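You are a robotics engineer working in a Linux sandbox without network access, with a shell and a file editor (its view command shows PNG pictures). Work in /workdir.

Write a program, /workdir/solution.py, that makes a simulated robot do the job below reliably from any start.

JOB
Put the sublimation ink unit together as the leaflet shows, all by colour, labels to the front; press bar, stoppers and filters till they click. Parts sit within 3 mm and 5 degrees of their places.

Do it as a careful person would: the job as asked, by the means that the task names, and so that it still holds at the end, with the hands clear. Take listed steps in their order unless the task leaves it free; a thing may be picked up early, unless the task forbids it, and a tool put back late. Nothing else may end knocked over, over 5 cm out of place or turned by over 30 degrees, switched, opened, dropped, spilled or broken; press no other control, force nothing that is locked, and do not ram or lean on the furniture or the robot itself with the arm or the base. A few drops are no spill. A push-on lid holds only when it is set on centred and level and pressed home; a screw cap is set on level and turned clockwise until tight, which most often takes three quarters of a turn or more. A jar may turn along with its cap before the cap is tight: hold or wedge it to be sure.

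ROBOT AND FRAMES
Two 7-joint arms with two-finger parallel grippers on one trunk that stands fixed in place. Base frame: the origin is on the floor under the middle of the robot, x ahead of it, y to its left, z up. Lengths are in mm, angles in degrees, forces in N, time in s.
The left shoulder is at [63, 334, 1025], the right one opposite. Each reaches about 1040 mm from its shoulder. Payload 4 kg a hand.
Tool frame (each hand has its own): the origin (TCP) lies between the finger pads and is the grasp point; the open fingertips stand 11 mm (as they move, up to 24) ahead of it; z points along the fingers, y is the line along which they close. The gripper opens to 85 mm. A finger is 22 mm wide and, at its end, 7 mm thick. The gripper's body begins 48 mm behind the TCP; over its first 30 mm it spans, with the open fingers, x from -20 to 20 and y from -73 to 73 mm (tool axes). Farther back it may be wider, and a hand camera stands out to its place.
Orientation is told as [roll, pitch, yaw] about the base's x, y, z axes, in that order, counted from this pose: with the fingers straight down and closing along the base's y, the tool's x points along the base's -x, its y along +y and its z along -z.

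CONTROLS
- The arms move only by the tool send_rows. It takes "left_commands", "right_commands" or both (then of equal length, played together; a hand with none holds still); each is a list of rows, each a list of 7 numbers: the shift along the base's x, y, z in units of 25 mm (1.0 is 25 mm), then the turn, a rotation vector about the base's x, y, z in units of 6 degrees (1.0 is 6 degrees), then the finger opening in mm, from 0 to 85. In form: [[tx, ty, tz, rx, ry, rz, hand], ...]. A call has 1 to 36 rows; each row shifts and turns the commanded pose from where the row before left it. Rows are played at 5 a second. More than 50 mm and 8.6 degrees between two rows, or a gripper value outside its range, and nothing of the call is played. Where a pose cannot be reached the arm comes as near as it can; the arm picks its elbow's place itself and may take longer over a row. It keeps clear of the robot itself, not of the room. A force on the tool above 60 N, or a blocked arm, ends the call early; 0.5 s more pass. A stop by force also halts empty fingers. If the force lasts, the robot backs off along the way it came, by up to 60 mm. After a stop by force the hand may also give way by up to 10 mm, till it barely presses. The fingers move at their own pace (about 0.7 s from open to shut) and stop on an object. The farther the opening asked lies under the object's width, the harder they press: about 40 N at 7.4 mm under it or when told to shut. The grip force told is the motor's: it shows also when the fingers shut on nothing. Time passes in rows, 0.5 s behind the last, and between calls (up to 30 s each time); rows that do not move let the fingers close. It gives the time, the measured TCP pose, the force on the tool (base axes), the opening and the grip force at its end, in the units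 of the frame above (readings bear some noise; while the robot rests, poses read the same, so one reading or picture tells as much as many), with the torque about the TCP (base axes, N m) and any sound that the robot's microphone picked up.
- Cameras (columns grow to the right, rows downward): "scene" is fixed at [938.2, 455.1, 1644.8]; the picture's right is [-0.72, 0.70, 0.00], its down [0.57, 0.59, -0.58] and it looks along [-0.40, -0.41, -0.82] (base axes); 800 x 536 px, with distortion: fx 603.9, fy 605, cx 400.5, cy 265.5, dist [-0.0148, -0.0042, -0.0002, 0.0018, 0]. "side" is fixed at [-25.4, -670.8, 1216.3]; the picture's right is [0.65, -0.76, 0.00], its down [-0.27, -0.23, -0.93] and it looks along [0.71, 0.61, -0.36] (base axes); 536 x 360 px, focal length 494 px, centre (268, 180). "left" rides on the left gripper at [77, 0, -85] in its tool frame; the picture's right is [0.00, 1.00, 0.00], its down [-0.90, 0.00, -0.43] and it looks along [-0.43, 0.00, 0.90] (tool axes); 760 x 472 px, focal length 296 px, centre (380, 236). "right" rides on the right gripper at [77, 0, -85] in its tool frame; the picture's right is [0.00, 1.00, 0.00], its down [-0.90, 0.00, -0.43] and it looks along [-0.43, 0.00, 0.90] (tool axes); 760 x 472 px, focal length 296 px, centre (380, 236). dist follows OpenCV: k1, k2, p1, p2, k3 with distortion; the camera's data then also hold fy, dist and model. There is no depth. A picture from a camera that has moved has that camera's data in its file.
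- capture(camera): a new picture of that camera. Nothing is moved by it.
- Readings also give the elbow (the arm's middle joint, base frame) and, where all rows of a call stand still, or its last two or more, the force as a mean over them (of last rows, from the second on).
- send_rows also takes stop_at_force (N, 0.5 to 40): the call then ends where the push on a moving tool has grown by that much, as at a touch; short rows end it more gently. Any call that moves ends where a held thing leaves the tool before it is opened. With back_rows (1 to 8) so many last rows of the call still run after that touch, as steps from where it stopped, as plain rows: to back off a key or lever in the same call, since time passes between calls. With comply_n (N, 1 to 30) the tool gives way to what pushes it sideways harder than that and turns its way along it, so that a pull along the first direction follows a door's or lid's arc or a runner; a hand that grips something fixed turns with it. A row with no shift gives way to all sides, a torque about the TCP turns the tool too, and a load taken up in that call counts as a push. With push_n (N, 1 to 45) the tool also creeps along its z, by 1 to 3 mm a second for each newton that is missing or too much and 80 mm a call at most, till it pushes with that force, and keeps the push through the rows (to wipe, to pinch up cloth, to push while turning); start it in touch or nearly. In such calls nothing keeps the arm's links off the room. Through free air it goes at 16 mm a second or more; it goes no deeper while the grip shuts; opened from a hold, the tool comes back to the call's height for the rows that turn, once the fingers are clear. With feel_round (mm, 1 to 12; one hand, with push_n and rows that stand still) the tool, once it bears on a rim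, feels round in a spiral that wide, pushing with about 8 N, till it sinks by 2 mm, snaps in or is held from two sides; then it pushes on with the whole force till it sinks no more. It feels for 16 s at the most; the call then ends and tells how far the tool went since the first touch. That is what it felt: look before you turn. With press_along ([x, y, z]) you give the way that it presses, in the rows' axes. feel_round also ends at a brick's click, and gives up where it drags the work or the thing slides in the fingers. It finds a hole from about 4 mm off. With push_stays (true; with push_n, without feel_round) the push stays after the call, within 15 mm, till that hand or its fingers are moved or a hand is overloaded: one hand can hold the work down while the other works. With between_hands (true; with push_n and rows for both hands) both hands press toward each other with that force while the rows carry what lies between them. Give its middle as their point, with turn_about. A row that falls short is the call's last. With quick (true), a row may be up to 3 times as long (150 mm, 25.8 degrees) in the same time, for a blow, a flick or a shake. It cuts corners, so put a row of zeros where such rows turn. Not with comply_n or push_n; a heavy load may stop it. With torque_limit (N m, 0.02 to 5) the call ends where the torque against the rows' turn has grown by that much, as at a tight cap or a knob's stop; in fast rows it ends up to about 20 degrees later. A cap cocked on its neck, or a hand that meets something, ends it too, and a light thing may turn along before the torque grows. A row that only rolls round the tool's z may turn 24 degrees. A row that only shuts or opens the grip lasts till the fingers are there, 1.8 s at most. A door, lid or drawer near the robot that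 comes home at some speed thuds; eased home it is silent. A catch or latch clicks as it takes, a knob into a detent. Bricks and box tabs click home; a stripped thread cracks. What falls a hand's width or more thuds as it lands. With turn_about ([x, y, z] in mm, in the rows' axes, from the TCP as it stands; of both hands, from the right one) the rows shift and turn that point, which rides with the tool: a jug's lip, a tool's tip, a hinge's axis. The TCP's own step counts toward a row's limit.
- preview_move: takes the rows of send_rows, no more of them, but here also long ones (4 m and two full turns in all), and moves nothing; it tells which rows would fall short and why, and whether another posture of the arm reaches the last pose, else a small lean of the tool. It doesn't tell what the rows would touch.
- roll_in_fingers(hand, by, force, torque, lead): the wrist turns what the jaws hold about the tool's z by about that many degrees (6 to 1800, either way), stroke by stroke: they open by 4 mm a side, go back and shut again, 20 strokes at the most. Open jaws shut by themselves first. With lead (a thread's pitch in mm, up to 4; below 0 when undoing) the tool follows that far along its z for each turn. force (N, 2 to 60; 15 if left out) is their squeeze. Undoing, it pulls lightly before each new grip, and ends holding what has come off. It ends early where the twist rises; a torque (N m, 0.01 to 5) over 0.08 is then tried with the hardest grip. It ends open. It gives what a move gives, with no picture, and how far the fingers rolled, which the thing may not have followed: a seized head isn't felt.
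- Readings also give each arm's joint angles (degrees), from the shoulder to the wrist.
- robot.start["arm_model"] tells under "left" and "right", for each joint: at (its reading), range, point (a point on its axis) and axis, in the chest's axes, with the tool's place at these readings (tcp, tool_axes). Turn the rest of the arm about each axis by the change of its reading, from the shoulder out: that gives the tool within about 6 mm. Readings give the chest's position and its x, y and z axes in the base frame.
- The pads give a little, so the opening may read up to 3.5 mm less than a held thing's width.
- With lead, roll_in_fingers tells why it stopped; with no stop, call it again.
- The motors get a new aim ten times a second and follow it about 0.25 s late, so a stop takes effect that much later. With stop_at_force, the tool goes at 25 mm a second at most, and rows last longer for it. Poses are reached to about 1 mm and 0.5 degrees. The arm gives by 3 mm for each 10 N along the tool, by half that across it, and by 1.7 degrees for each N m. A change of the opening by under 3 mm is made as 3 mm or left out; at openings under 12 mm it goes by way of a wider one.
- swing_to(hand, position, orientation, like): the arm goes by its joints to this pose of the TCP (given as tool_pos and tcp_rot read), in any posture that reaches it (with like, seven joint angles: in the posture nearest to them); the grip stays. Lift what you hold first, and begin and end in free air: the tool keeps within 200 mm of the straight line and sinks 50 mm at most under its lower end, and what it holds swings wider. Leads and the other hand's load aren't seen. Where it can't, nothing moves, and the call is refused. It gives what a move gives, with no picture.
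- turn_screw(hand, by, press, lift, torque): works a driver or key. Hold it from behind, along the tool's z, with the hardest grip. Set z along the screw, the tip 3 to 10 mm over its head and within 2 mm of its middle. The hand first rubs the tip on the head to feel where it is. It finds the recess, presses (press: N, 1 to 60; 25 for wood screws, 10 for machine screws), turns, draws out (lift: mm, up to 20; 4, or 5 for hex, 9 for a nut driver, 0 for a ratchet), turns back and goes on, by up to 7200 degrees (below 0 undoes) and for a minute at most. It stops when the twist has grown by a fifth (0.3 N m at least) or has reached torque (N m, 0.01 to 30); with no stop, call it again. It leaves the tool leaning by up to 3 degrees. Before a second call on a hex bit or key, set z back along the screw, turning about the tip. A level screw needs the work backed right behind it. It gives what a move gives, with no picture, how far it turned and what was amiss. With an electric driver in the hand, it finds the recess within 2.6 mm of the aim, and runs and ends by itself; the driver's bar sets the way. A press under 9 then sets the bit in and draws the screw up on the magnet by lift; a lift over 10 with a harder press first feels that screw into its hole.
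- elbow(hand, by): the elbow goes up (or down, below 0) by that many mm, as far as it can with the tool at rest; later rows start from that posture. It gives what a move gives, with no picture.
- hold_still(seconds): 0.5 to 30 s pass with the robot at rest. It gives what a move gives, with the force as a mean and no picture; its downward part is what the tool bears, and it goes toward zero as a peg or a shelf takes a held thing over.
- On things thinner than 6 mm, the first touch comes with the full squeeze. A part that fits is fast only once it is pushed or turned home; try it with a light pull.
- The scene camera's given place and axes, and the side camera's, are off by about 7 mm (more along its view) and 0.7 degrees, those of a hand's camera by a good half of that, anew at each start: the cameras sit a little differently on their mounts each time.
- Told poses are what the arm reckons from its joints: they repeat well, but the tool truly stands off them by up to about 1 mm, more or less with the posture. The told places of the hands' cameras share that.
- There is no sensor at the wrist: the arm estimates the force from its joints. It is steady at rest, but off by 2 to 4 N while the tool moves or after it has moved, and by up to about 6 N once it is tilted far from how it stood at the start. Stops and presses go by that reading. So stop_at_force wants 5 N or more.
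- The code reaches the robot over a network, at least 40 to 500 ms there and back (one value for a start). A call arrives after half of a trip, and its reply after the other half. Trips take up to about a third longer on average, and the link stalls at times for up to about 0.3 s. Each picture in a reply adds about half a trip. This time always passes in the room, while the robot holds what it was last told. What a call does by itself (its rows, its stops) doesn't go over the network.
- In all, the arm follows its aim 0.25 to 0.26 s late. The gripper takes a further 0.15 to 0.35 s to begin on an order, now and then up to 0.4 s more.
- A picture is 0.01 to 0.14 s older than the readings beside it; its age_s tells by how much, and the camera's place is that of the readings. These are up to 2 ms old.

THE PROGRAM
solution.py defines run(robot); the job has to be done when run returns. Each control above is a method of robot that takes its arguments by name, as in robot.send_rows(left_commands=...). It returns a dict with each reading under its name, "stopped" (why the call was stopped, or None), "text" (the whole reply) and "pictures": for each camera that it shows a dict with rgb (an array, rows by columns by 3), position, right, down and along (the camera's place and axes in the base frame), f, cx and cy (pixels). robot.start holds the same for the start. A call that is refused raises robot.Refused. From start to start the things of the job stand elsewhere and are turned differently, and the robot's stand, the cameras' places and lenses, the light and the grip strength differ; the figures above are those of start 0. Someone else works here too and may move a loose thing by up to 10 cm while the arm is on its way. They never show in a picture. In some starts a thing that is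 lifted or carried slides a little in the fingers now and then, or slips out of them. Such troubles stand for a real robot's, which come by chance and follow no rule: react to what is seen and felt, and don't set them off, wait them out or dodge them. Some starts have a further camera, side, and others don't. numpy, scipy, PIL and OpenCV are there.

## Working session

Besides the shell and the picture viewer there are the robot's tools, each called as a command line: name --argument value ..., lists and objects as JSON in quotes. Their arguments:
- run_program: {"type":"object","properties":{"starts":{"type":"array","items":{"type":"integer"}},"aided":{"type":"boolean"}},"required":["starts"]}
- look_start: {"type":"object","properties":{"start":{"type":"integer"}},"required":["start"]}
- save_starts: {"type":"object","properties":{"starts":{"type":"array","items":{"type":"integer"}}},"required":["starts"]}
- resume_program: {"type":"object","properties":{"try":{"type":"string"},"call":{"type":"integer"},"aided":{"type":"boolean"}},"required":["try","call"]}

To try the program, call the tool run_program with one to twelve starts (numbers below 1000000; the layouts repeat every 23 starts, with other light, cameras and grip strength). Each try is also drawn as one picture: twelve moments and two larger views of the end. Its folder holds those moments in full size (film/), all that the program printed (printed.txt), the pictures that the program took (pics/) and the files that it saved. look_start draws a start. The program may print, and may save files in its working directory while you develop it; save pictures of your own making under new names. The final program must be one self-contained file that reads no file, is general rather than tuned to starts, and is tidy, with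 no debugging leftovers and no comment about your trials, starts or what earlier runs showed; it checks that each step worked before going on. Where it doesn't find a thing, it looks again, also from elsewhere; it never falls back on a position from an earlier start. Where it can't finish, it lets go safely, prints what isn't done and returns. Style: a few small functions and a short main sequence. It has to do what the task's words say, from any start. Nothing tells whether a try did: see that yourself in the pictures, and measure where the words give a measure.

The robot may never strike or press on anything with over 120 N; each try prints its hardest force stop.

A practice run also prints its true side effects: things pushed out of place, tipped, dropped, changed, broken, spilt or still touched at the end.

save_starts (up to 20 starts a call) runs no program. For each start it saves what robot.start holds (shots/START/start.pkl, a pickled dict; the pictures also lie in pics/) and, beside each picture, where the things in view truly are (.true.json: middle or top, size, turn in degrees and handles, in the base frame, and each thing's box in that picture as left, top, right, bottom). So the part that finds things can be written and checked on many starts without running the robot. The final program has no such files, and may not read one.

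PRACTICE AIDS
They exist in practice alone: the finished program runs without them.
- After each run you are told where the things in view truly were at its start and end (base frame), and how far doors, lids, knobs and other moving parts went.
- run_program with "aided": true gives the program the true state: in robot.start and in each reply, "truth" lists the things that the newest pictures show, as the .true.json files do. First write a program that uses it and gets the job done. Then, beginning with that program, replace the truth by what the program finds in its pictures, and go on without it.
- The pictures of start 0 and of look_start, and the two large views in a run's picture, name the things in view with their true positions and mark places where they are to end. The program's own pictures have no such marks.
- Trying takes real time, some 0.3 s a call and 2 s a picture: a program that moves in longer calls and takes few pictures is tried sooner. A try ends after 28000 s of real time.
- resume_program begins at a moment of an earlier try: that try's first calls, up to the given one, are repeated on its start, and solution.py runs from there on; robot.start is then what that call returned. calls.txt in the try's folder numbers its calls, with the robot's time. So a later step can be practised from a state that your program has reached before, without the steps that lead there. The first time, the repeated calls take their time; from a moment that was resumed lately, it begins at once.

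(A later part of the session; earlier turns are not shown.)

```bash
cd /workdir; cat src/e_hand.py src/f_move.py
```

```text
# ---------------------------------------------------------------- one arm

FINGERS_DOWN = np.diag([-1., 1, -1])


class Trouble(Exception):
    """A step did not go as planned."""


def turns(axis, angles):
    return Rotation.from_rotvec(np.outer(angles, axis), degrees=True)


class Hand:
    def __init__(self, robot, side):
        self.robot, self.side, self.outward = robot, side, 1 if side == "left" else -1
        model = robot.start["arm_model"][side]
        self.points = np.array(model["point"]) + robot.start["chest position"]
        self.axes, self.zero, self.limits = (np.array(model[key]) for key in ("axis", "at", "range"))
        self.read(robot.start)
        self.first, self.aim, self.opening, self.mount = self.pose, self.pose, 85.0, np.zeros(6)
        self.first_view = View(robot.start["pictures"][side], self.pose, self.gap, self.mount)
        self.lens = inverse(self.pose) @ self.first_view.told
        self.load, self.parked, self.clicks = None, False, 0
        tools, (base, shoulder, _, elbow, _, wrist, _) = self.links(np.vstack([np.zeros(7), np.eye(7)]))
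        self.upright, self.signs = tools[0], np.sign([turn_between(tools[0], tool).sum() for tool in tools[1:]])
        self.shoulder = np.r_[base[0, :2], shoulder[0, 2]]
        self.upper, self.fore, self.hand = np.diff([shoulder[0, 2], elbow[0, 2], wrist[0, 2], tools[0, 2, 3]])
        self.nook = self.facing([340, 325 * self.outward, 1380])
        self.nook_arm = self.arm(self.postures(self.nook[None])[0])[1][:, 0]

    def links(self, track):
        """For each row of joint angles: the tool's pose and the places of the seven joints."""
        link, places = np.tile(np.eye(4), (len(track), 1, 1)), []
        for point, axis, angles in zip(self.points, self.axes, (track - self.zero).T):
            places.append(link[:, :3, :3] @ point + link[:, :3, 3])
            link[:, :3, :3] = link[:, :3, :3] @ turns(axis, angles).as_matrix()
            link[:, :3, 3] = places[-1] - link[:, :3, :3] @ point
        return link @ self.first, places

    def arm(self, track):
        """For each row of joint angles: the tool's pose, and points along the arm from the elbow to the tool."""
        tools, places = self.links(track)
        return tools, np.r_[np.linspace(places[3], places[5], 5), np.linspace(places[5], tools[:, :3, 3], 5)[1:]]

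    def postures(self, poses):
        """For each tool pose: the joint angles with the elbow up, and a cost that is nil in
        comfortable reach and infinite out of reach."""
        x, y, z = (poses[:, :3, 3] - self.hand * poses[:, :3, 2] - self.shoulder).T
        out = np.hypot(x, y)
        span = np.hypot(out, z)
        bend = np.arccos(np.clip((span ** 2 - self.upper ** 2 - self.fore ** 2) / (2 * self.upper * self.fore), -1, 1))
        lean = np.arctan2(out, z) - np.arctan2(self.fore * np.sin(bend), self.upper + self.fore * np.cos(bend))
        heading, lean, bend = np.degrees([np.arctan2(y, x), lean, bend])
        rest = (turns(Z, heading) * turns(Y, lean + bend)).inv().as_matrix() @ poses[:, :3, :3] @ self.upright[:3, :3].T
        spin, nod, roll = Rotation.from_matrix(rest).as_euler("ZYZ", degrees=True).T
        flip = 180 * (abs(spin) > 90)
        joints = np.c_[heading, lean, 0 * lean, bend, spin + flip, np.where(flip, -nod, nod), roll + flip]
        joints = (joints * self.signs + 180) % 360 - 180
        margins = np.minimum(joints - self.limits[:, 0], self.limits[:, 1] - joints) - [5, 3, 5, 14, 5, 4, 5]
        return joints, np.where(margins.min(1) > 0, (np.maximum(20 - margins, 0) ** 2).sum(1) / 250, np.inf)

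    def read(self, reply):
        self.pose = frame(reply[self.side + "_tool_pos"])
        self.pose[:3, :3] = Rotation.from_euler("xyz", reply[self.side + "_tcp_rot"], degrees=True).as_matrix() @ FINGERS_DOWN
        self.gap, self.joints = reply[self.side + "_finger_gap"], np.array(reply[self.side + "_joint angles"])
        self.force, self.reply = np.array(reply[self.side + "_contact_force"]), reply

    def look(self):
        return dev_look(self)  #D
        return View(self.robot.capture(camera=self.side)["pictures"][self.side], self.pose, self.gap, self.mount)

    def name(self):
        return self.load and self.load[0]

    def bulk(self):
        """Balls that fill the hand and what it holds."""
        return load_balls(self.load[0][0], self.load[1], round(self.gap)) if self.load else hand_balls(round(self.opening))

    def done(self, reply, aim, feeling=False):
        self.read(reply)
        self.aim = self.pose if reply["stopped"] else aim
        self.clicks += any(sound in (reply.get("heard") or "") for sound in ("snap", "click"))
        state(self)  #D
        if self.load and self.gap < self.opening + 2:
            self.load = None
            raise Trouble("it slipped out of the fingers")
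        if reply["stopped"] and not feeling:
            raise Trouble(reply["stopped"])
        return reply["stopped"]

    def play(self, poses, **options):
        """Command these poses, one a row. With options it goes by feel, and tells whether it stopped."""
        rows = [[*(end - start)[:3, 3] / 25, *turn_between(start, end) / 6, self.opening]
                for start, end in itertools.pairwise([self.aim, *poses])]
        reply = self.robot.send_rows(**{self.side + "_commands": np.array(rows).tolist()}, **options)
        return self.done(reply, poses[-1], bool(options))

    def move(self, pose, step=25, **options):
        shift, turn = (pose - self.aim)[:3, 3], turn_between(self.aim, pose)
        count = int(max(np.linalg.norm(shift) / step, np.linalg.norm(turn) / 7)) + 1
        return self.play([nudged(self.aim, shift * share, turn * share) for share in np.arange(1, count + 1) / count], **options)

    def grip(self, opening):
        self.opening = float(np.clip(opening, 0, 85))
        self.play([self.aim] * 2)

    def swing(self, joints):
        """Go to these joint angles; False if the robot refuses."""
        pose = self.links(joints[None])[0][0]
        angles = Rotation.from_matrix(pose[:3, :3] @ FINGERS_DOWN).as_euler("xyz", degrees=True)
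        try:
            reply = self.robot.swing_to(hand=self.side, position=pose[:3, 3].tolist(), orientation=angles.tolist(), like=joints.tolist())
        except self.robot.Refused as e:
            log('   REFUSED', e, self.joints, joints)  #D
            return False
        self.done(reply, pose)
        return True

    def facing(self, eye, tilt=0.0):
        """The tool pose that sets the camera at eye, looking down, tilted by that much toward the robot."""
        camera = frame(eye, Y * tilt)
        camera[:3, :3] = camera[:3, :3] @ np.c_[-Y, -X, -Z]
        return camera @ inverse(self.lens)


# ---------------------------------------------------------------- getting about

HEADROOM = TABLE + 150  # the height over which hand and load travel
RANDOM = np.random.default_rng(0)


def leeway(bench, hand, track, spheres, name):
    """For each row of joint angles: the gaps to known things, to clutter and to the table."""
    tools, arm = hand.arm(track)
    known, clutter = bench.room(tools, spheres, name)
    other = bench.hands[hand is bench.hands[0]].nook_arm
    known = np.min([known, bench.from_wall(arm[:5]).min(0) - 55, np.linalg.norm(arm[:, :, None] - other, axis=3).min((0, 2)) - 170], 0)
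    return np.c_[known, np.minimum(clutter, bench.from_clutter(arm[:5]).min(0) - 55), lowest(tools, spheres) - TABLE]


def awkwardness(bench, hand, tools, spheres, name=None):
    """The cost of each tool pose by reach and room; infinite where the hand cannot be."""
    joints, cost = hand.postures(tools)
    cost[lowest(tools, spheres) < TABLE - .7] = np.inf
    chosen = np.flatnonzero(np.isfinite(cost))
    if len(chosen):
        known, clutter, _ = leeway(bench, hand, joints[chosen], spheres, name).T
        cost[chosen] += np.where(known > 1, 8 / np.maximum(known, 1), np.inf) + np.maximum(15 - clutter, 0) ** 2 / 25
    return cost


def overhead(bench, hand, pose, spheres, name):
    """The pose raised straight up into free air, as far as reach and room allow."""
    need = max(HEADROOM - lowest(pose[None], spheres)[0], 0)
    poses = np.array([raised(pose, rise) for rise in np.arange(0, need + 10, 10)])
    gaps = bench.from_wall(placed(poses, spheres)) - spheres[:, 3]
    fine = np.isfinite(hand.postures(poses)[1]) & (gaps.min(1) >= min(gaps[0].min(), 10))
    return poses[np.cumprod(fine[1:]).sum()]


def levelled(pose, load):
    """The tool pose turned so that a tank in the hand stands upright."""
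    if not load or load[0][0] != "tank":
        return pose
    up = (pose @ load[1])[:3, 2]
    axis = np.cross(up, Z)
    return nudged(pose, turn=axis / (np.linalg.norm(axis) + 1e-9) * np.degrees(np.arccos(np.clip(up[2], -1, 1))))


def route(bench, hand, first, last, spheres, load, least=0):
    """Joint angles to swing through from first to last: straight, or else by a detour. None if there is no way."""
    name = load and load[0]
    wanted = np.minimum(leeway(bench, hand, np.array([first, last]), spheres, name).min(0) - 3, [20, 20, 110])
    for spread in np.linspace(least, 40, 150):
        corners_ = [first, last]
        if spread:
            via = hand.links(RANDOM.normal((first + last) / 2, spread * np.array([.5, .5, 0, 1, 1, 1, 1]))[None])[0][0]
            joints, cost = hand.postures(levelled(via, load)[None])
            if cost[0] > 2:
                continue
            corners_.insert(1, joints[0])
        stops = np.vstack([first] + [np.linspace(start, end, int(max(abs(end - start) / ([45] * 6 + [130]))) + 2)[1:]
                                     for start, end in itertools.pairwise(corners_)])
        track = np.vstack([np.linspace(start, end, 9) for start, end in itertools.pairwise(stops)])
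        if name and name[0] == "tank" and (hand.links(track)[0] @ load[1])[:, 2, 2].min() < .93:
            continue
        if (leeway(bench, hand, track, spheres, name) >= wanted).all():
            if spread: log('   detour %.0f' % spread)  #D
            return stops[1:]
    return None


def travel(bench, hand, goal):
    """Bring the hand to a pose by way of free air, after the other hand has made room."""
    for other in bench.hands:
        if other is not hand and not other.parked:
            park(bench, other)
    go(bench, hand, goal)


def go(bench, hand, goal):
    spheres, hand.parked = hand.bulk(), False
    hand.move(overhead(bench, hand, hand.aim, spheres, hand.name()))
    over = overhead(bench, hand, goal, spheres, hand.name())
    for least in (0, 10, 20):
        stops = route(bench, hand, hand.joints, hand.postures(over[None])[0][0], spheres, hand.load, least)
        if stops is not None and all(hand.swing(joints) for joints in stops):
            hand.move(goal)
            return
    raise Trouble("there is no free way")


def park(bench, hand):
    go(bench, hand, levelled(hand.nook, hand.load))
    hand.parked = True


# ---------------------------------------------------------------- planning a move

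SLACKS = {12: 0, 6: 1.5}  # how much wider than a thing the fingers may open to take it, and at what cost
HOVER = 50
EASY, REGRIP = 9, 3  # the cost up to which a move is made at once, and that of setting a thing down on the way
Plan = collections.namedtuple("Plan", "cost hand grip width slack pick target final")


def alike(kind, pose):
    """The frames in which a thing of this kind lies just as it does in this one."""
    spins = range(0, 360, 15) if kind in PLUGS else (0, 180) if kind == "bar" else (0,)
    return np.array([pose @ frame(turn=Z * spin) for spin in spins])


def stances(bench, hand, name, poses, ways, slack):
    """For each grip (rows) and each pose of the thing (columns): the cost of the hand being there."""
    costs = np.full((len(ways), len(poses)), np.inf)
    tools = poses @ np.array([grip for grip, _, _ in ways])[:, None]
    for width in {width for _, width, _ in ways}:
        chosen = (abs(tools[..., 2, 1]) < .1) & (tools[..., 2, 2] < .1) & np.array([[other == width] for _, other, _ in ways])
        costs[chosen] = 0
        for rise in (0, HOVER):
            if chosen.any():
                here = awkwardness(bench, hand, raised(tools[chosen], rise), hand_balls(width + slack), name)
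                costs[chosen] = np.maximum(costs[chosen], here)
                chosen &= np.isfinite(costs)
    return costs


def seats(bench, name):
    """Poses at which to let go of a part in its place, and their costs: a tank may slide down the last bit."""
    if name[0] == "tank":
        return np.array([raised(bench.seat(name), rise) for rise in (0, 6, 12, 18)]), np.array([0, .7, 1.5, 3])
    return alike(name[0], bench.seat(name)), 0


def clearings(bench, name):
    """Poses in which a thing can be set down for a while: as it rests now, turned all ways at the most
    open spots of the table, and a plug also upright in a free hole of the block."""
    rest, poses = bench.things[name], []
    cells = np.dstack([GRID, np.full(GRID.shape[:2], TABLE)])
    space = np.min([bench.from_things(name), bench.from_clutter(cells), bench.from_wall(cells) - 60, GRID[..., 0] - bench.front], 0)
    merit = np.minimum(space, 130 if name == BAR else 70) - np.linalg.norm(GRID - [580, 130], axis=2) / 12 - np.maximum(GRID[..., 0] - 660, 0)
    for _ in range(0 if name[0] in PLUGS and rest[2, 2] > .9 else 3):
        spot = GRID.reshape(-1, 2)[merit.argmax()]
        merit[np.linalg.norm(GRID - spot, axis=2) < 100] -= 100
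        centred = nudged(rest, [*-middle(SHAPES[name[0]], rest)[:2], 0])
        poses += [frame([*spot, 0], Z * yaw) @ centred for yaw in range(0, 360, 24)]
    if name[0] in PLUGS and BLOCK in bench.things:
        holes = [bench.things[BLOCK] @ frame([x, -21, 12 - STEM]) for x in POCKET_X.values()]
        poses += [hole for hole in holes if all(distance(hole, pose) > 15 for pose in bench.things.values())][::2]
    return np.array([alike(name[0], pose) for pose in poses])


def options(bench, name, targets, places, final):
    """Plans for the cheapest ways to take a thing and to put it at one of the targets, grip by grip."""
    ways, starts, plans = grips(name[0]), alike(name[0], bench.things[name]), []
    for (hand, costs), (slack, extra) in itertools.product(zip(bench.hands, places), SLACKS.items()):
        for (grip, width, cost), pick, place in zip(ways, stances(bench, hand, name, starts, ways, slack), costs):
            plans += [Plan(cost + extra + pick[i] + place[j], hand, grip, width, slack, starts[i], targets[j], final)
                      for i, j in itertools.product(pick.argsort()[:2], place.argsort()[:2])]
    return [plan for plan in plans if np.isfinite(plan.cost)]


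def hemmed_in(bench, name):
    """Whether a plug will be hard to get at once the parts before it are in their places."""
    later, ways = bench.ahead(name), grips(name[0])
    return min(stances(later, hand, name, alike(name[0], later.things[name]), ways, max(SLACKS)).min() for hand in bench.hands) > 6


def plan_move(bench, name, whim, final=True):
    """The best way to bring a part to its place, or else to a spot from which that is easier."""
    kind, ways, later = name[0], grips(name[0]), bench.ahead(name)
    targets, extra = seats(later, name)
    places = [stances(later, hand, name, targets, ways, 1) + extra for hand in bench.hands]
    plans = options(bench, name, targets, places, True) if final else []
    rests = clearings(bench, name)
    if min([plan.cost for plan in plans], default=np.inf) > EASY and len(rests):
        stays = np.array([stances(bench, hand, name, np.concatenate(rests), ways, max(SLACKS)) for hand in bench.hands])
        visits = stays.reshape(*stays.shape[:2], *rests.shape[:2]).min(3)
        taking = visits + np.array([cost for _, _, cost in ways])[:, None]
        onward = (taking + np.min(places, 2)[..., None]).min((0, 1))
        onward = np.minimum(onward, (taking + (visits / 2 + onward + REGRIP).min(2)[..., None]).min((0, 1))).clip(0, 40)
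        plans += options(bench, name, np.concatenate(rests), stays / 2 + onward.repeat(rests.shape[1]) + REGRIP, False)
    for plan in sorted(plans, key=lambda plan: plan.cost + RANDOM.uniform(0, whim))[:25]:
        load = name, inverse(plan.grip)
        spheres = load_balls(kind, load[1], plan.width)
        ends = [overhead(bench, plan.hand, raised(end @ plan.grip, HOVER), spheres, name) for end in (plan.pick, plan.target)]
        if route(bench, plan.hand, *plan.hand.postures(np.array(ends))[0], spheres, load) is not None:
            return plan
    raise Trouble("no way to take it to its place was found")


def replan(bench, hand, final):
    """Where to go with the load as it sits in the hand: to its place if possible and wanted, else to a clearing."""
    name, hold = hand.load
    for final in (True, False)[not final:]:
        targets, extra = seats(bench, name) if final else (np.concatenate(clearings(bench, name)), 0)
        costs = stances(bench, hand, name, targets, [(inverse(hold), round(hand.gap), 0)], 1)[0] + extra
        if np.isfinite(costs.min()):
            return Plan(costs.min(), hand, inverse(hold), hand.gap, 0, None, targets[costs.argmin()], final)
    raise Trouble("there is no place to set it down")


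def plan_push(bench, name):
    """A free hand and its pose for pushing down on a part with the shut fingertips."""
    top, tools = apply(bench.things[name], Z * height_of(SHAPES[name[0]])), []
    leans = np.array(list(itertools.product((0, 12, 24, 36), range(0, 360, 15), (-1, 1))))
    for lean, yaw, side in leans:
        ahead, closing, across = apply(frame(turn=Z * yaw) @ frame(turn=Y * lean), [-Z, Y * side, X])
        tools.append(pinch(top - across * 8 * bool(lean), ahead, closing, 0))
    tools = np.array(tools)
    costs = np.array([np.maximum(*(awkwardness(bench, hand, raised(tools, rise), hand_balls(0), name) for rise in (-3, 30)))
                      + leans[:, 0] / 8 + abs(hand.postures(tools)[0] - hand.joints).max(1) / 150 for hand in bench.hands])
    which, index = np.unravel_index(costs.argmin(), costs.shape)
    if not np.isfinite(costs.min()):
        raise Trouble("it cannot be pressed")
    return bench.hands[which], tools[index]
```

```bash
cd /workdir; cat src/g_job.py harness.py dev.py w.py lg.sh mk.sh
```

```text
# ---------------------------------------------------------------- looking about

HIGH_EYES = [(x, y, 1190) for x, y in ((540, 300), (720, 300), (720, 100), (540, 100), (540, -280), (720, -280), (720, -80), (540, -80))]
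LOW_EYES = [(x, y, 1000) for x, y in ((540, -170), (700, -150), (700, 0), (540, -20), (540, 130), (710, 150), (710, 300), (540, 280))]
SURE = {"holder": .25, "block": .25, "tank": .2, "bar": .25, "stopper": .2, "filter": .2}  # the least rating to believe


def vantage(bench, hand, eye):
    """The tool pose that brings the camera nearest to eye with ease, and its cost."""
    shifts = spots([0, -40, -80], [0, -40, 40, -80, 80], [0, 30, 60, 100, 150])
    poses = np.array([hand.facing(eye + shift, np.clip((eye[0] + shift[0] - 600) / 8, 0, 15)) for shift in shifts])
    costs = awkwardness(bench, hand, poses, hand_balls(85)) * 2 + np.linalg.norm(shifts, axis=1) / 30
    return poses[costs.argmin()], costs.min()


def look_round(bench, eyes, hands):
    """Views from these places, all by the one of the hands that suits them best."""
    eyes = np.array(eyes, float)
    hands = [hand for hand in hands if not hand.load] or [hand for hand in bench.hands if not hand.load]
    stops = {hand: [vantage(bench, hand, eye) for eye in eyes] for hand in hands}
    hand = min(hands, key=lambda hand: sum(min(cost, 50) for _, cost in stops[hand]) - hand.outward * (eyes[:, 1].mean() - 40) / 50)
    views = []
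    for index, (pose, cost) in enumerate(stops[hand]):
        if cost < 20:
            hand.opening = 40.0 if index % 2 and not hand.mount.any() else 85.0
            travel(bench, hand, pose)
            views.append(hand.look())
    return views


def survey(bench, jitter):
    """Look over the whole table; note where the things that are still loose seem to be."""
    left, right = bench.hands
    high = [look_round(bench, RANDOM.normal(eyes, [jitter, jitter, 0]), [hand]) for eyes, hand in ((HIGH_EYES[:4], left), (HIGH_EYES[4:], right))]
    fresh = not left.mount.any()
    for hand, views in zip(bench.hands, high * fresh):
        views.append(hand.first_view)
        hand.mount[:] = camera_mount(views)
    views = [view for views in high for view in views[:4]]
    loose = [name for name in [HOLDER, BLOCK, BAR, *TANKS, *itertools.product(PLUGS[::-1], COLOURS)]
             if name not in bench.done + [hand.name() for hand in bench.hands]]
    bench.things = {name: pose for name, pose in bench.things.items() if name not in loose[1:]}
    spot(bench, [name for name in loose if name[0] not in PLUGS], views)
    if HOLDER not in bench.things:
        raise Trouble("the holder was not found")
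    for own in high * fresh:
        adjust(own, [(SHAPES[name[0]], pose) for name, pose in bench.things.items() if name != BAR])
    bench.chart(views)
    for eyes, hand in ((LOW_EYES[:4], right), (LOW_EYES[4:], left)):
        views += look_round(bench, RANDOM.normal(eyes, [jitter, jitter, 0]), [hand])
    spot(bench, [name for name in loose if name[0] in PLUGS], views)
    bench.chart(views[:8])


def spot(bench, names, views):
    for name in names:
        found = find(name, views, bench.solids(name, *bench.done * (name == HOLDER), *[hand.name() for hand in bench.hands]))
        bench.leads[name] = [pose for _, pose in found[:4]]
        if found and found[0][0] > SURE[name[0]] * .6:
            bench.place(name, found[0][1])
        report('spot', name, found)  #D


def around(name, pose, reach):
    cell = 1 if name[0] in PLUGS else CELL
    return np.mgrid[-reach:reach:cell, -reach:reach:cell].transpose(1, 2, 0) + pose[:2, 3].round()


def inspect(bench, name):
    """Make sure of a thing's pose from close by, trying the places where it may be in turn."""
    leads = [bench.things[name]] * (name in bench.things)
    leads += [lead for lead in bench.leads.pop(name, []) if all(distance(lead, other) > 60 for other in leads)]
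    for lead in leads[:3]:
        centre = np.r_[middle(SHAPES[name[0]], lead)[:2], TABLE]
        height = 210 if name[0] in PLUGS else 300
        views = look_round(bench, centre + [(-45, -55, height), (25, 0, height), (-45, 55, height)], bench.hands)
        others = bench.solids(name, *bench.done * (name == HOLDER), *[hand.name() for hand in bench.hands])
        found = find(name, views, others, around(name, lead, 130 if name[0] in PLUGS else 230)) if views else []
        report('inspect', name, found)  #D
        if found and found[0][0] > SURE[name[0]]:
            bench.place(name, found[0][1])
            return
    raise Trouble(f"the {title(name)} was not found")


def confirm(bench, hand, name, view, sigma):
    """Measure a thing afresh in one view; it has to be about where it was."""
    before, others = bench.things[name], bench.solids(name, hand.name())
    others += [(SHAPES[hand.name()[0]], hand.pose @ hand.load[1])] if hand.load else []
    pose = measure(SHAPES[name[0]], before, [view], sigma, others)
    score = rating(name, pose, [view], [unhidden(view, others)])
    report('confirm', name, [(score, pose)], before)  #D
    if score < SURE[name[0]] * .6 or distance(pose, before) > 8:
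        raise Trouble(f"the {title(name)} is not where it was")
    bench.place(name, pose)


def check_hold(bench, hand, view):
    """Measure how the load sits in the fingers."""
    name, hold = hand.load
    pose = measure(SHAPES[name[0]], hand.pose @ hold, [view], (1, .3, 1, .5, 3, .5), bench.solids(name), hand.pose, step=1.5)
    report('hold', name, [(rating(name, pose, [view], [unhidden(view, [])]), pose)], hand.pose @ hold)  #D
    hand.load = name, inverse(hand.pose) @ pose


# ---------------------------------------------------------------- taking and putting

ENTRY = {"tank": RIM - FLOOR, "bar": 9, "stopper": STEM, "filter": STEM}  # how far each part goes in


def title(name):
    return " ".join(filter(None, name[::-1]))


def take(bench, name, plan):
    hand, spin = plan.hand, inverse(bench.things[name]) @ plan.pick
    hand.opening = float(plan.width + plan.slack)
    travel(bench, hand, raised(plan.pick @ plan.grip, HOVER))
    confirm(bench, hand, name, hand.look(), (2, 2, 0, 0, 0, 0 if name[0] in PLUGS and plan.pick[2, 2] > .9 else 3))
    tool = bench.things[name] @ spin @ plan.grip
    hand.move(raised(tool, 30))
    hand.move(tool, stop_at_force=8)
    if hand.pose[2, 3] > tool[2, 3] + 2.5:
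        raise Trouble("the fingers met something")
    hold = inverse(plan.grip)
    hold[[0, 2], 3] = (inverse(hand.pose) @ bench.things[name] @ spin)[[0, 2], 3]
    hand.grip(plan.width - 9)
    if not -3.5 < hand.gap - plan.width < 2:
        raise Trouble("the fingers did not close on it")
    hand.load = name, hold
    hand.move(raised(hand.aim, HOVER))


def line_up(bench, hand, base, target, entry):
    """Bring the load over a target that goes with the thing base, looking at both on the way down.
    Returns the tool pose that sets it there."""
    within = inverse(bench.things[base]) @ target
    for height in (entry + 35, entry + 8):
        tool = bench.things[base] @ within @ inverse(hand.load[1])
        if height > entry + 20:
            travel(bench, hand, raised(tool, height))
        else:
            hand.move(raised(tool, height))
        view = hand.look()
        check_hold(bench, hand, view)
        confirm(bench, hand, base, view, (2, 2, 0, 0, 0, 1))
    tool = bench.things[base] @ within @ inverse(hand.load[1])
    hand.move(raised(tool, entry + 3))
    log('   aim error', (raised(tool, entry + 3) - hand.pose)[:3, 3], turn_between(hand.pose, tool))  #D
    return tool


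def sink(hand, tool, slack):
    """Lower the load till it is in; where it lands on a rim, feel round for the hole."""
    hand.move(raised(tool, -1), step=10, stop_at_force=8)
    log('   sunk to %.1f' % (hand.pose[2, 3] - tool[2, 3]), hand.force)  #D
    if hand.pose[2, 3] > tool[2, 3] + slack:
        hand.play([hand.aim] * 2, push_n=12, feel_round=4, press_along=[0, 0, -1])
        log('   felt to %.1f' % (hand.pose[2, 3] - tool[2, 3]), (hand.pose - tool)[:2, 3], hand.reply['text'][-400:])  #D
        hand.aim = hand.pose
    if hand.pose[2, 3] > tool[2, 3] + slack:
        raise Trouble("it did not go in")


def press(hand, force, give):
    """Press straight down, a little harder each time, till it clicks. Gives up at that force, or
    when the tool has sunk by more than give."""
    start, clicks = hand.pose[2, 3], hand.clicks
    for _ in range(20):
        hand.play([raised(hand.aim, -2.5)] * 2)
        log('   press z %.1f aim %.1f' % (hand.pose[2, 3] - start, hand.aim[2, 3] - start), hand.force, hand.reply.get('heard'))  #D
        if hand.clicks > clicks or hand.force[2] > force or hand.pose[2, 3] < start - give:
            break
    hand.move(hand.pose)


def let_go(hand, slack):
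    hand.move(hand.pose)
    hand.load = None
    hand.grip(max(hand.gap + slack, 13))
    hand.move(raised(hand.aim, HOVER))


def push_home(bench, name):
    """Press on a part from above with the shut fingertips; tells whether it clicked."""
    hand, tool = plan_push(bench, name)
    hand.opening, clicks = 0.0, hand.clicks
    travel(bench, hand, raised(tool, 30))
    hand.move(raised(tool, -8), step=5, stop_at_force=8)
    log('   push', hand.side, 'tilt %.0f touch %.1f' % (np.degrees(np.arccos(-tool[2, 2])), hand.pose[2, 3] - tool[2, 3]))  #D
    if hand.clicks == clicks and hand.reply["stopped"]:
        press(hand, 45, 6)
    hand.move(raised(hand.aim, 30))
    return hand.clicks > clicks


def put(bench, name, plan):
    """Bring the load to its place and press it home."""
    hand, kind = plan.hand, name[0]
    early = plan.target[2, 3] - bench.seat(name)[2, 3]
    tool = line_up(bench, hand, ("tank", name[1]) if kind in PLUGS else HOLDER, plan.target, ENTRY[kind] - early)
    clicks = hand.clicks
    sink(hand, tool, 4 if kind == "tank" else ENTRY[kind] - 1.5)
    if kind != "tank" and hand.clicks == clicks:
        press(hand, 35, 3.5)
    let_go(hand, 5)
    bench.things[name] = bench.seat(name)
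    view = hand.look()
    pose = measure(SHAPES[kind], bench.things[name], [view], (.3, .3, 3, 0, 0, 0), bench.solids(name))
    report('seated', name, [(rating(name, pose, [view], [unhidden(view, [])]), pose)], bench.things[name])  #D
    if kind != "tank" and hand.clicks == clicks and not push_home(bench, name):
        log('   NO CLICK')  #D
    bench.done.append(name)


def set_down(bench, name, plan):
    """Leave the load on the table or in the block, to take it up again another way."""
    hand = plan.hand
    if name[0] in PLUGS and plan.target[2, 2] > .9:
        sink(hand, line_up(bench, hand, BLOCK, plan.target, STEM), 3)
    else:
        tool = plan.target @ inverse(hand.load[1])
        travel(bench, hand, raised(tool, 25))
        hand.move(raised(tool, -2), step=10, stop_at_force=6)
    let_go(hand, 12)
    bench.things[name] = plan.target


def shift(bench, name, troubles, final=True):
    """One move of a part: to its place, or to a spot on the way there."""
    holding = [hand for hand in bench.hands if hand.load]
    if holding:
        plan = replan(bench, holding[0], final and troubles % 2)
    else:
        inspect(bench, name)
        plan = plan_move(bench, name, troubles, final)
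    log(title(name), 'plan', plan.hand.side, 'cost %.1f' % plan.cost, plan.width, plan.slack, 'lean %.0f tilt %.0f' % tuple(np.degrees(np.arccos(-(p @ plan.grip)[2, 2])) for p in (np.eye(4), plan.target)), 'final' if plan.final else plan.target[:3, 3], 't %.0f' % max(h.reply['clock'] for h in bench.hands))  #D
    if not holding:
        take(bench, name, plan)
    (put if plan.final else set_down)(bench, name, plan)


def back_off(bench, name):
    for hand in bench.hands:
        if not hand.parked:
            bench.leads.setdefault(name, []).append(hand.pose)
            hand.move(hand.pose)
            if not hand.load:
                hand.grip(hand.gap + 6)
            hand.move(overhead(bench, hand, hand.aim, hand.bulk(), None))


def install(bench, name):
    troubles, lost = 0, False
    for _ in range(9):
        try:
            if lost:
                survey(bench, 25)
            lost = False
            shift(bench, name, troubles)
            if name in bench.done:
                return
        except Trouble as trouble:
            print(f"{title(name)}: {trouble}")
            log('TROUBLE', title(name), trouble)  #D
            troubles += 1
            back_off(bench, name)
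            lost = troubles % 2 == 0 or any(hand.load for hand in bench.hands)
    raise Trouble(f"the {title(name)} could not be put in")


def run(robot):
    bench = Bench([Hand(robot, side) for side in ("left", "right")])
    dev_start(bench)  #D
    try:
        survey(bench, 0)
        for name in ORDER[5:]:
            if name in bench.things and hemmed_in(bench, name):
                shift(bench, name, 0, False)
        for name in ORDER:
            install(bench, name)
    except Trouble as trouble:
        print("Not done:", ", ".join(title(name) for name in ORDER if name not in bench.done), "-", trouble)
    for hand in bench.hands:
        park(bench, hand)


# development harness: truth as detector
import pickle, sys, time

np.set_printoptions(suppress=True, linewidth=170, precision=1)
KINDS = {"ink tank holder": "holder", "retaining bar": "bar", "plug block": "block", "leaflet": "leaflet"}
SHAPES["leaflet"] = np.array([box(-210, 210, -97, 97, 0, 265)], float)
def true_pose(t):
    n = t['name']; w = n.split()
    name = (KINDS[n], None) if n in KINDS else ({"tank": "tank", "stopper": "stopper", "filter": "filter"}[w[-1]], w[0])
    R = frame(t['centre'], Z * t['yaw']); kind = name[0]
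    if kind in PLUGS: R = R @ frame(turn=-t['tilt'] * Y)
    elif t['tilt'] > 3: R = R @ frame(turn=t['tilt'] * X)
    return name, R @ frame([-32 * (kind == 'holder'), 0, -t['size'][2] / 2])
def truths(reply):
    T = reply.get('truth') or []
    if isinstance(T, dict): T = T.get('things', [])
    return dict(true_pose(t) for t in T if t['name'] in KINDS or t['name'].split()[-1] in ('tank', 'stopper', 'filter'))
def show(T): return f"{T[:3,3]} yaw {np.degrees(np.arctan2(T[1,0],T[0,0])):.1f} z {np.round(T[:3,2],2).tolist()}"

DEBUG=False
class DEV: log=None; n=0; truth={}; last={}
def log(*a):
    if DEV.log: print(*a,file=DEV.log,flush=True)
def dev_start(bench): DEV.log=open('log.txt','w'); DEV.moves=open('moves.txt','w'); DEV.truth=truths(bench.hands[0].robot.start); DEV.bench=bench
def dev_look(hand):
    rep=hand.robot.capture(camera=hand.side); pic=rep['pictures'][hand.side]; v=View(pic,hand.pose,hand.gap,hand.mount)
    DEV.last=truths(rep); DEV.truth.update(DEV.last); b=DEV.bench
    pickle.dump(dict(pic={**pic,'rgb':cv2.imencode('.png',pic['rgb'])[1]},tool=hand.pose,gap=hand.gap,mount=hand.mount.copy(),truth=dict(DEV.truth),side=hand.side,things=dict(b.things),load=hand.load,done=list(b.done)),open('w%03d.pkl'%DEV.n,'wb')); DEV.n+=1; return v
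def state(hand):
    r=hand.reply; extra={k:v for k,v in r.items() if not any(k.endswith(e) for e in('tool_pos','tcp_rot','contact_force','torque','finger_gap','finger_force','angles','elbow','mean force','z of')) and k not in('text','pictures','truth','clock','chest position','chest axes') and v}
    if DEV.log: print(f"w{DEV.n} {hand.side[0]} t {r['clock']} p {hand.pose[:3,3]} aim-p {(hand.aim-hand.pose)[:3,3]} F {hand.force} gap {hand.gap} ff {r[hand.side+'_finger_force']} q {np.round(hand.joints).astype(int).tolist()}",extra or '',file=DEV.moves,flush=True)
def err(n,p,t):
    c=Z*(SHAPES[n[0]][:,3]+SHAPES[n[0]][:,6]).max()/2; d=apply(p,c)-apply(t,c)
    if n[0] in PLUGS: a=np.degrees(np.arccos(np.clip(p[:3,2]@t[:3,2],-1,1)))
    else: a=min(np.linalg.norm(turn_between(q,t)) for q in ([p] if n[0] in('tank','holder') else [p,p@frame(turn=Z*180)]))
    return d,a
def report(tag,name,found,before=None):
    t=DEV.truth.get(name); s=f'  w{DEV.n-1} {tag} {title(name)}'
    for i,(r,p) in enumerate(found[:3]):
        s+=' | %.2f'%r
        if t is not None: d,a=err(name,p,t); s+=' err %s %.1f'%(d,a) if i==0 else ' (%.0f %.0f)'%(np.linalg.norm(d),a)
        elif i==0: s+=' '+show(p)
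        if before is not None: d,a=err(name,p,before); s+=' moved %s %.1f'%(d,a)
    log(s)
import pickle,glob,sys,time
exec(''.join(open(f).read() for f in sorted(glob.glob('/workdir/src/[a-y]_*.py'))))
np.set_printoptions(suppress=True,linewidth=170,precision=2)
def load(f): return pickle.load(open(f,'rb'))
def oldview(f,m):
    d=load(f); T=np.eye(4); T[:3,:3]=d['R']; T[:3,3]=d['p']; v=View(d['pic'],T,d['gap'],m); v.truth=d['truth']; return v
def draw(view,items,S=3,crop=True,gam=.7,size=None,step=1.5):
    im=cv2.resize((255*(view.rgb[...,::-1]/255.)**gam).astype(np.uint8),None,fx=S,fy=S,interpolation=cv2.INTER_CUBIC); A=[]
    for shape,pose in items:
        P=inverse(view.camera())@pose; pts,_=outline(shape,inverse(P)[:3,3],step); uv=(view.pixels(apply(P,pts))+.5)*S-.5; A.append(uv)
        for u in uv:
            if abs(u).max()<1e4: cv2.circle(im,(int(u[0]*16),int(u[1]*16)),10,(0,255,0),-1,cv2.LINE_AA,4)
    if size:
        c=(A[0].min(0)+A[0].max(0))/2; return cv2.getRectSubPix(im,size,(float(round(c[0])),float(round(c[1]))))
    return im
def sheet(ims,n,f='v/a.png'):
    h=max(i.shape[0] for i in ims); w=max(i.shape[1] for i in ims)
    ims=[np.pad(i,((0,h-i.shape[0]),(0,w-i.shape[1]),(0,0))) for i in ims]; ims+= [ims[0]*0]*(-len(ims)%n)
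    cv2.imwrite(f,np.vstack([np.hstack(ims[i:i+n]) for i in range(0,len(ims),n)]))
def yawof(T): return np.degrees(np.arctan2(T[1,0],T[0,0]))
def lying(c,yaw,L):
    d=np.array([np.cos(np.radians(yaw)),np.sin(np.radians(yaw)),0]); return frame(np.array(c)+d*L/2,Z*yaw)@frame(turn=-90*Y)
exec(open('/workdir/harness.py').read())
import json,types
def start_truth(s):
    T={}
    for f in glob.glob(f'/workdir/shots/{s}/pics/*.true.json'):
        for t in json.load(open(f))['things']:
            n,p=true_pose(t); T[n]=p
    return T
def fake(s): return types.SimpleNamespace(start=load(f'/workdir/shots/{s}/start.pkl'))
def survey(s,true_mount=True):
    import os
    D=load(sorted(glob.glob(f'/workdir/runs/*_start{s}/survey.pkl'))[0]); V=[]; T={}
    for d in D:
        v=View(d['pic'],d['tool'],d['gap'],np.zeros(6)); v.side=d['side']; V.append(v); T.update(truths(d))
    f=f'/workdir/v/mount{s}.pkl'
    if not os.path.exists(f):
        M={}
        for side in('left','right'):
            sights=[(v,SHAPES[n[0]],lambda c,v=v,n=n: inverse(v.camera(c))@T[n],[(gripper(v.gap),inverse(v.camera())@v.tool)]) for v in V if v.side==side for n in T if n[0] in('holder','block','tank')]
            M[side]=fit(sights,[4,4,4,.5,.5,.5],(10,8,5,3,2,2),4),0
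        pickle.dump(M,open(f,'wb'))
    M=load(f)
    for v in V:
        v.true_mount,v.share=M[v.side]
        if true_mount: v.mount=v.true_mount
    return V,T
from dev import *
import dev
def W(run,s,i):
    d=load(f'runs/{run:03d}_start{s}/w{i:03d}.pkl'); pic={**d['pic'],'rgb':cv2.imdecode(d['pic']['rgb'],1)}
    v=View(pic,d['tool'],d['gap'],d['mount']); v.truth,v.things,v.load,v.done,v.side=d['truth'],d['things'],d['load'],d['done'],d['side']; return v
def crop(v,p,half=45,S=4,gam=.55):
    u=v.pixels(apply(inverse(v.camera()),p)); im=cv2.getRectSubPix(np.ascontiguousarray(v.rgb[...,::-1]),(2*half,2*half),tuple(map(float,u.round())))
    return cv2.resize((255*(im/255.)**gam).astype(np.uint8),None,fx=S,fy=S,interpolation=cv2.INTER_CUBIC)
# compact log: lg.sh RUN START [from-pattern]
awk '/press z/{n++; last=$0; next} {if(n){print last " (x" n ")"; n=0} print}' runs/$1_start$2/log.txt | grep -v -E "spot|aim error|detour" | sed -E 's/ +/ /g; s/\[ /[/g; s/ \]/]/g' | cut -c1-${W:-150}
cat src/[a-y]_*.py harness.py $1 > solution.py
```

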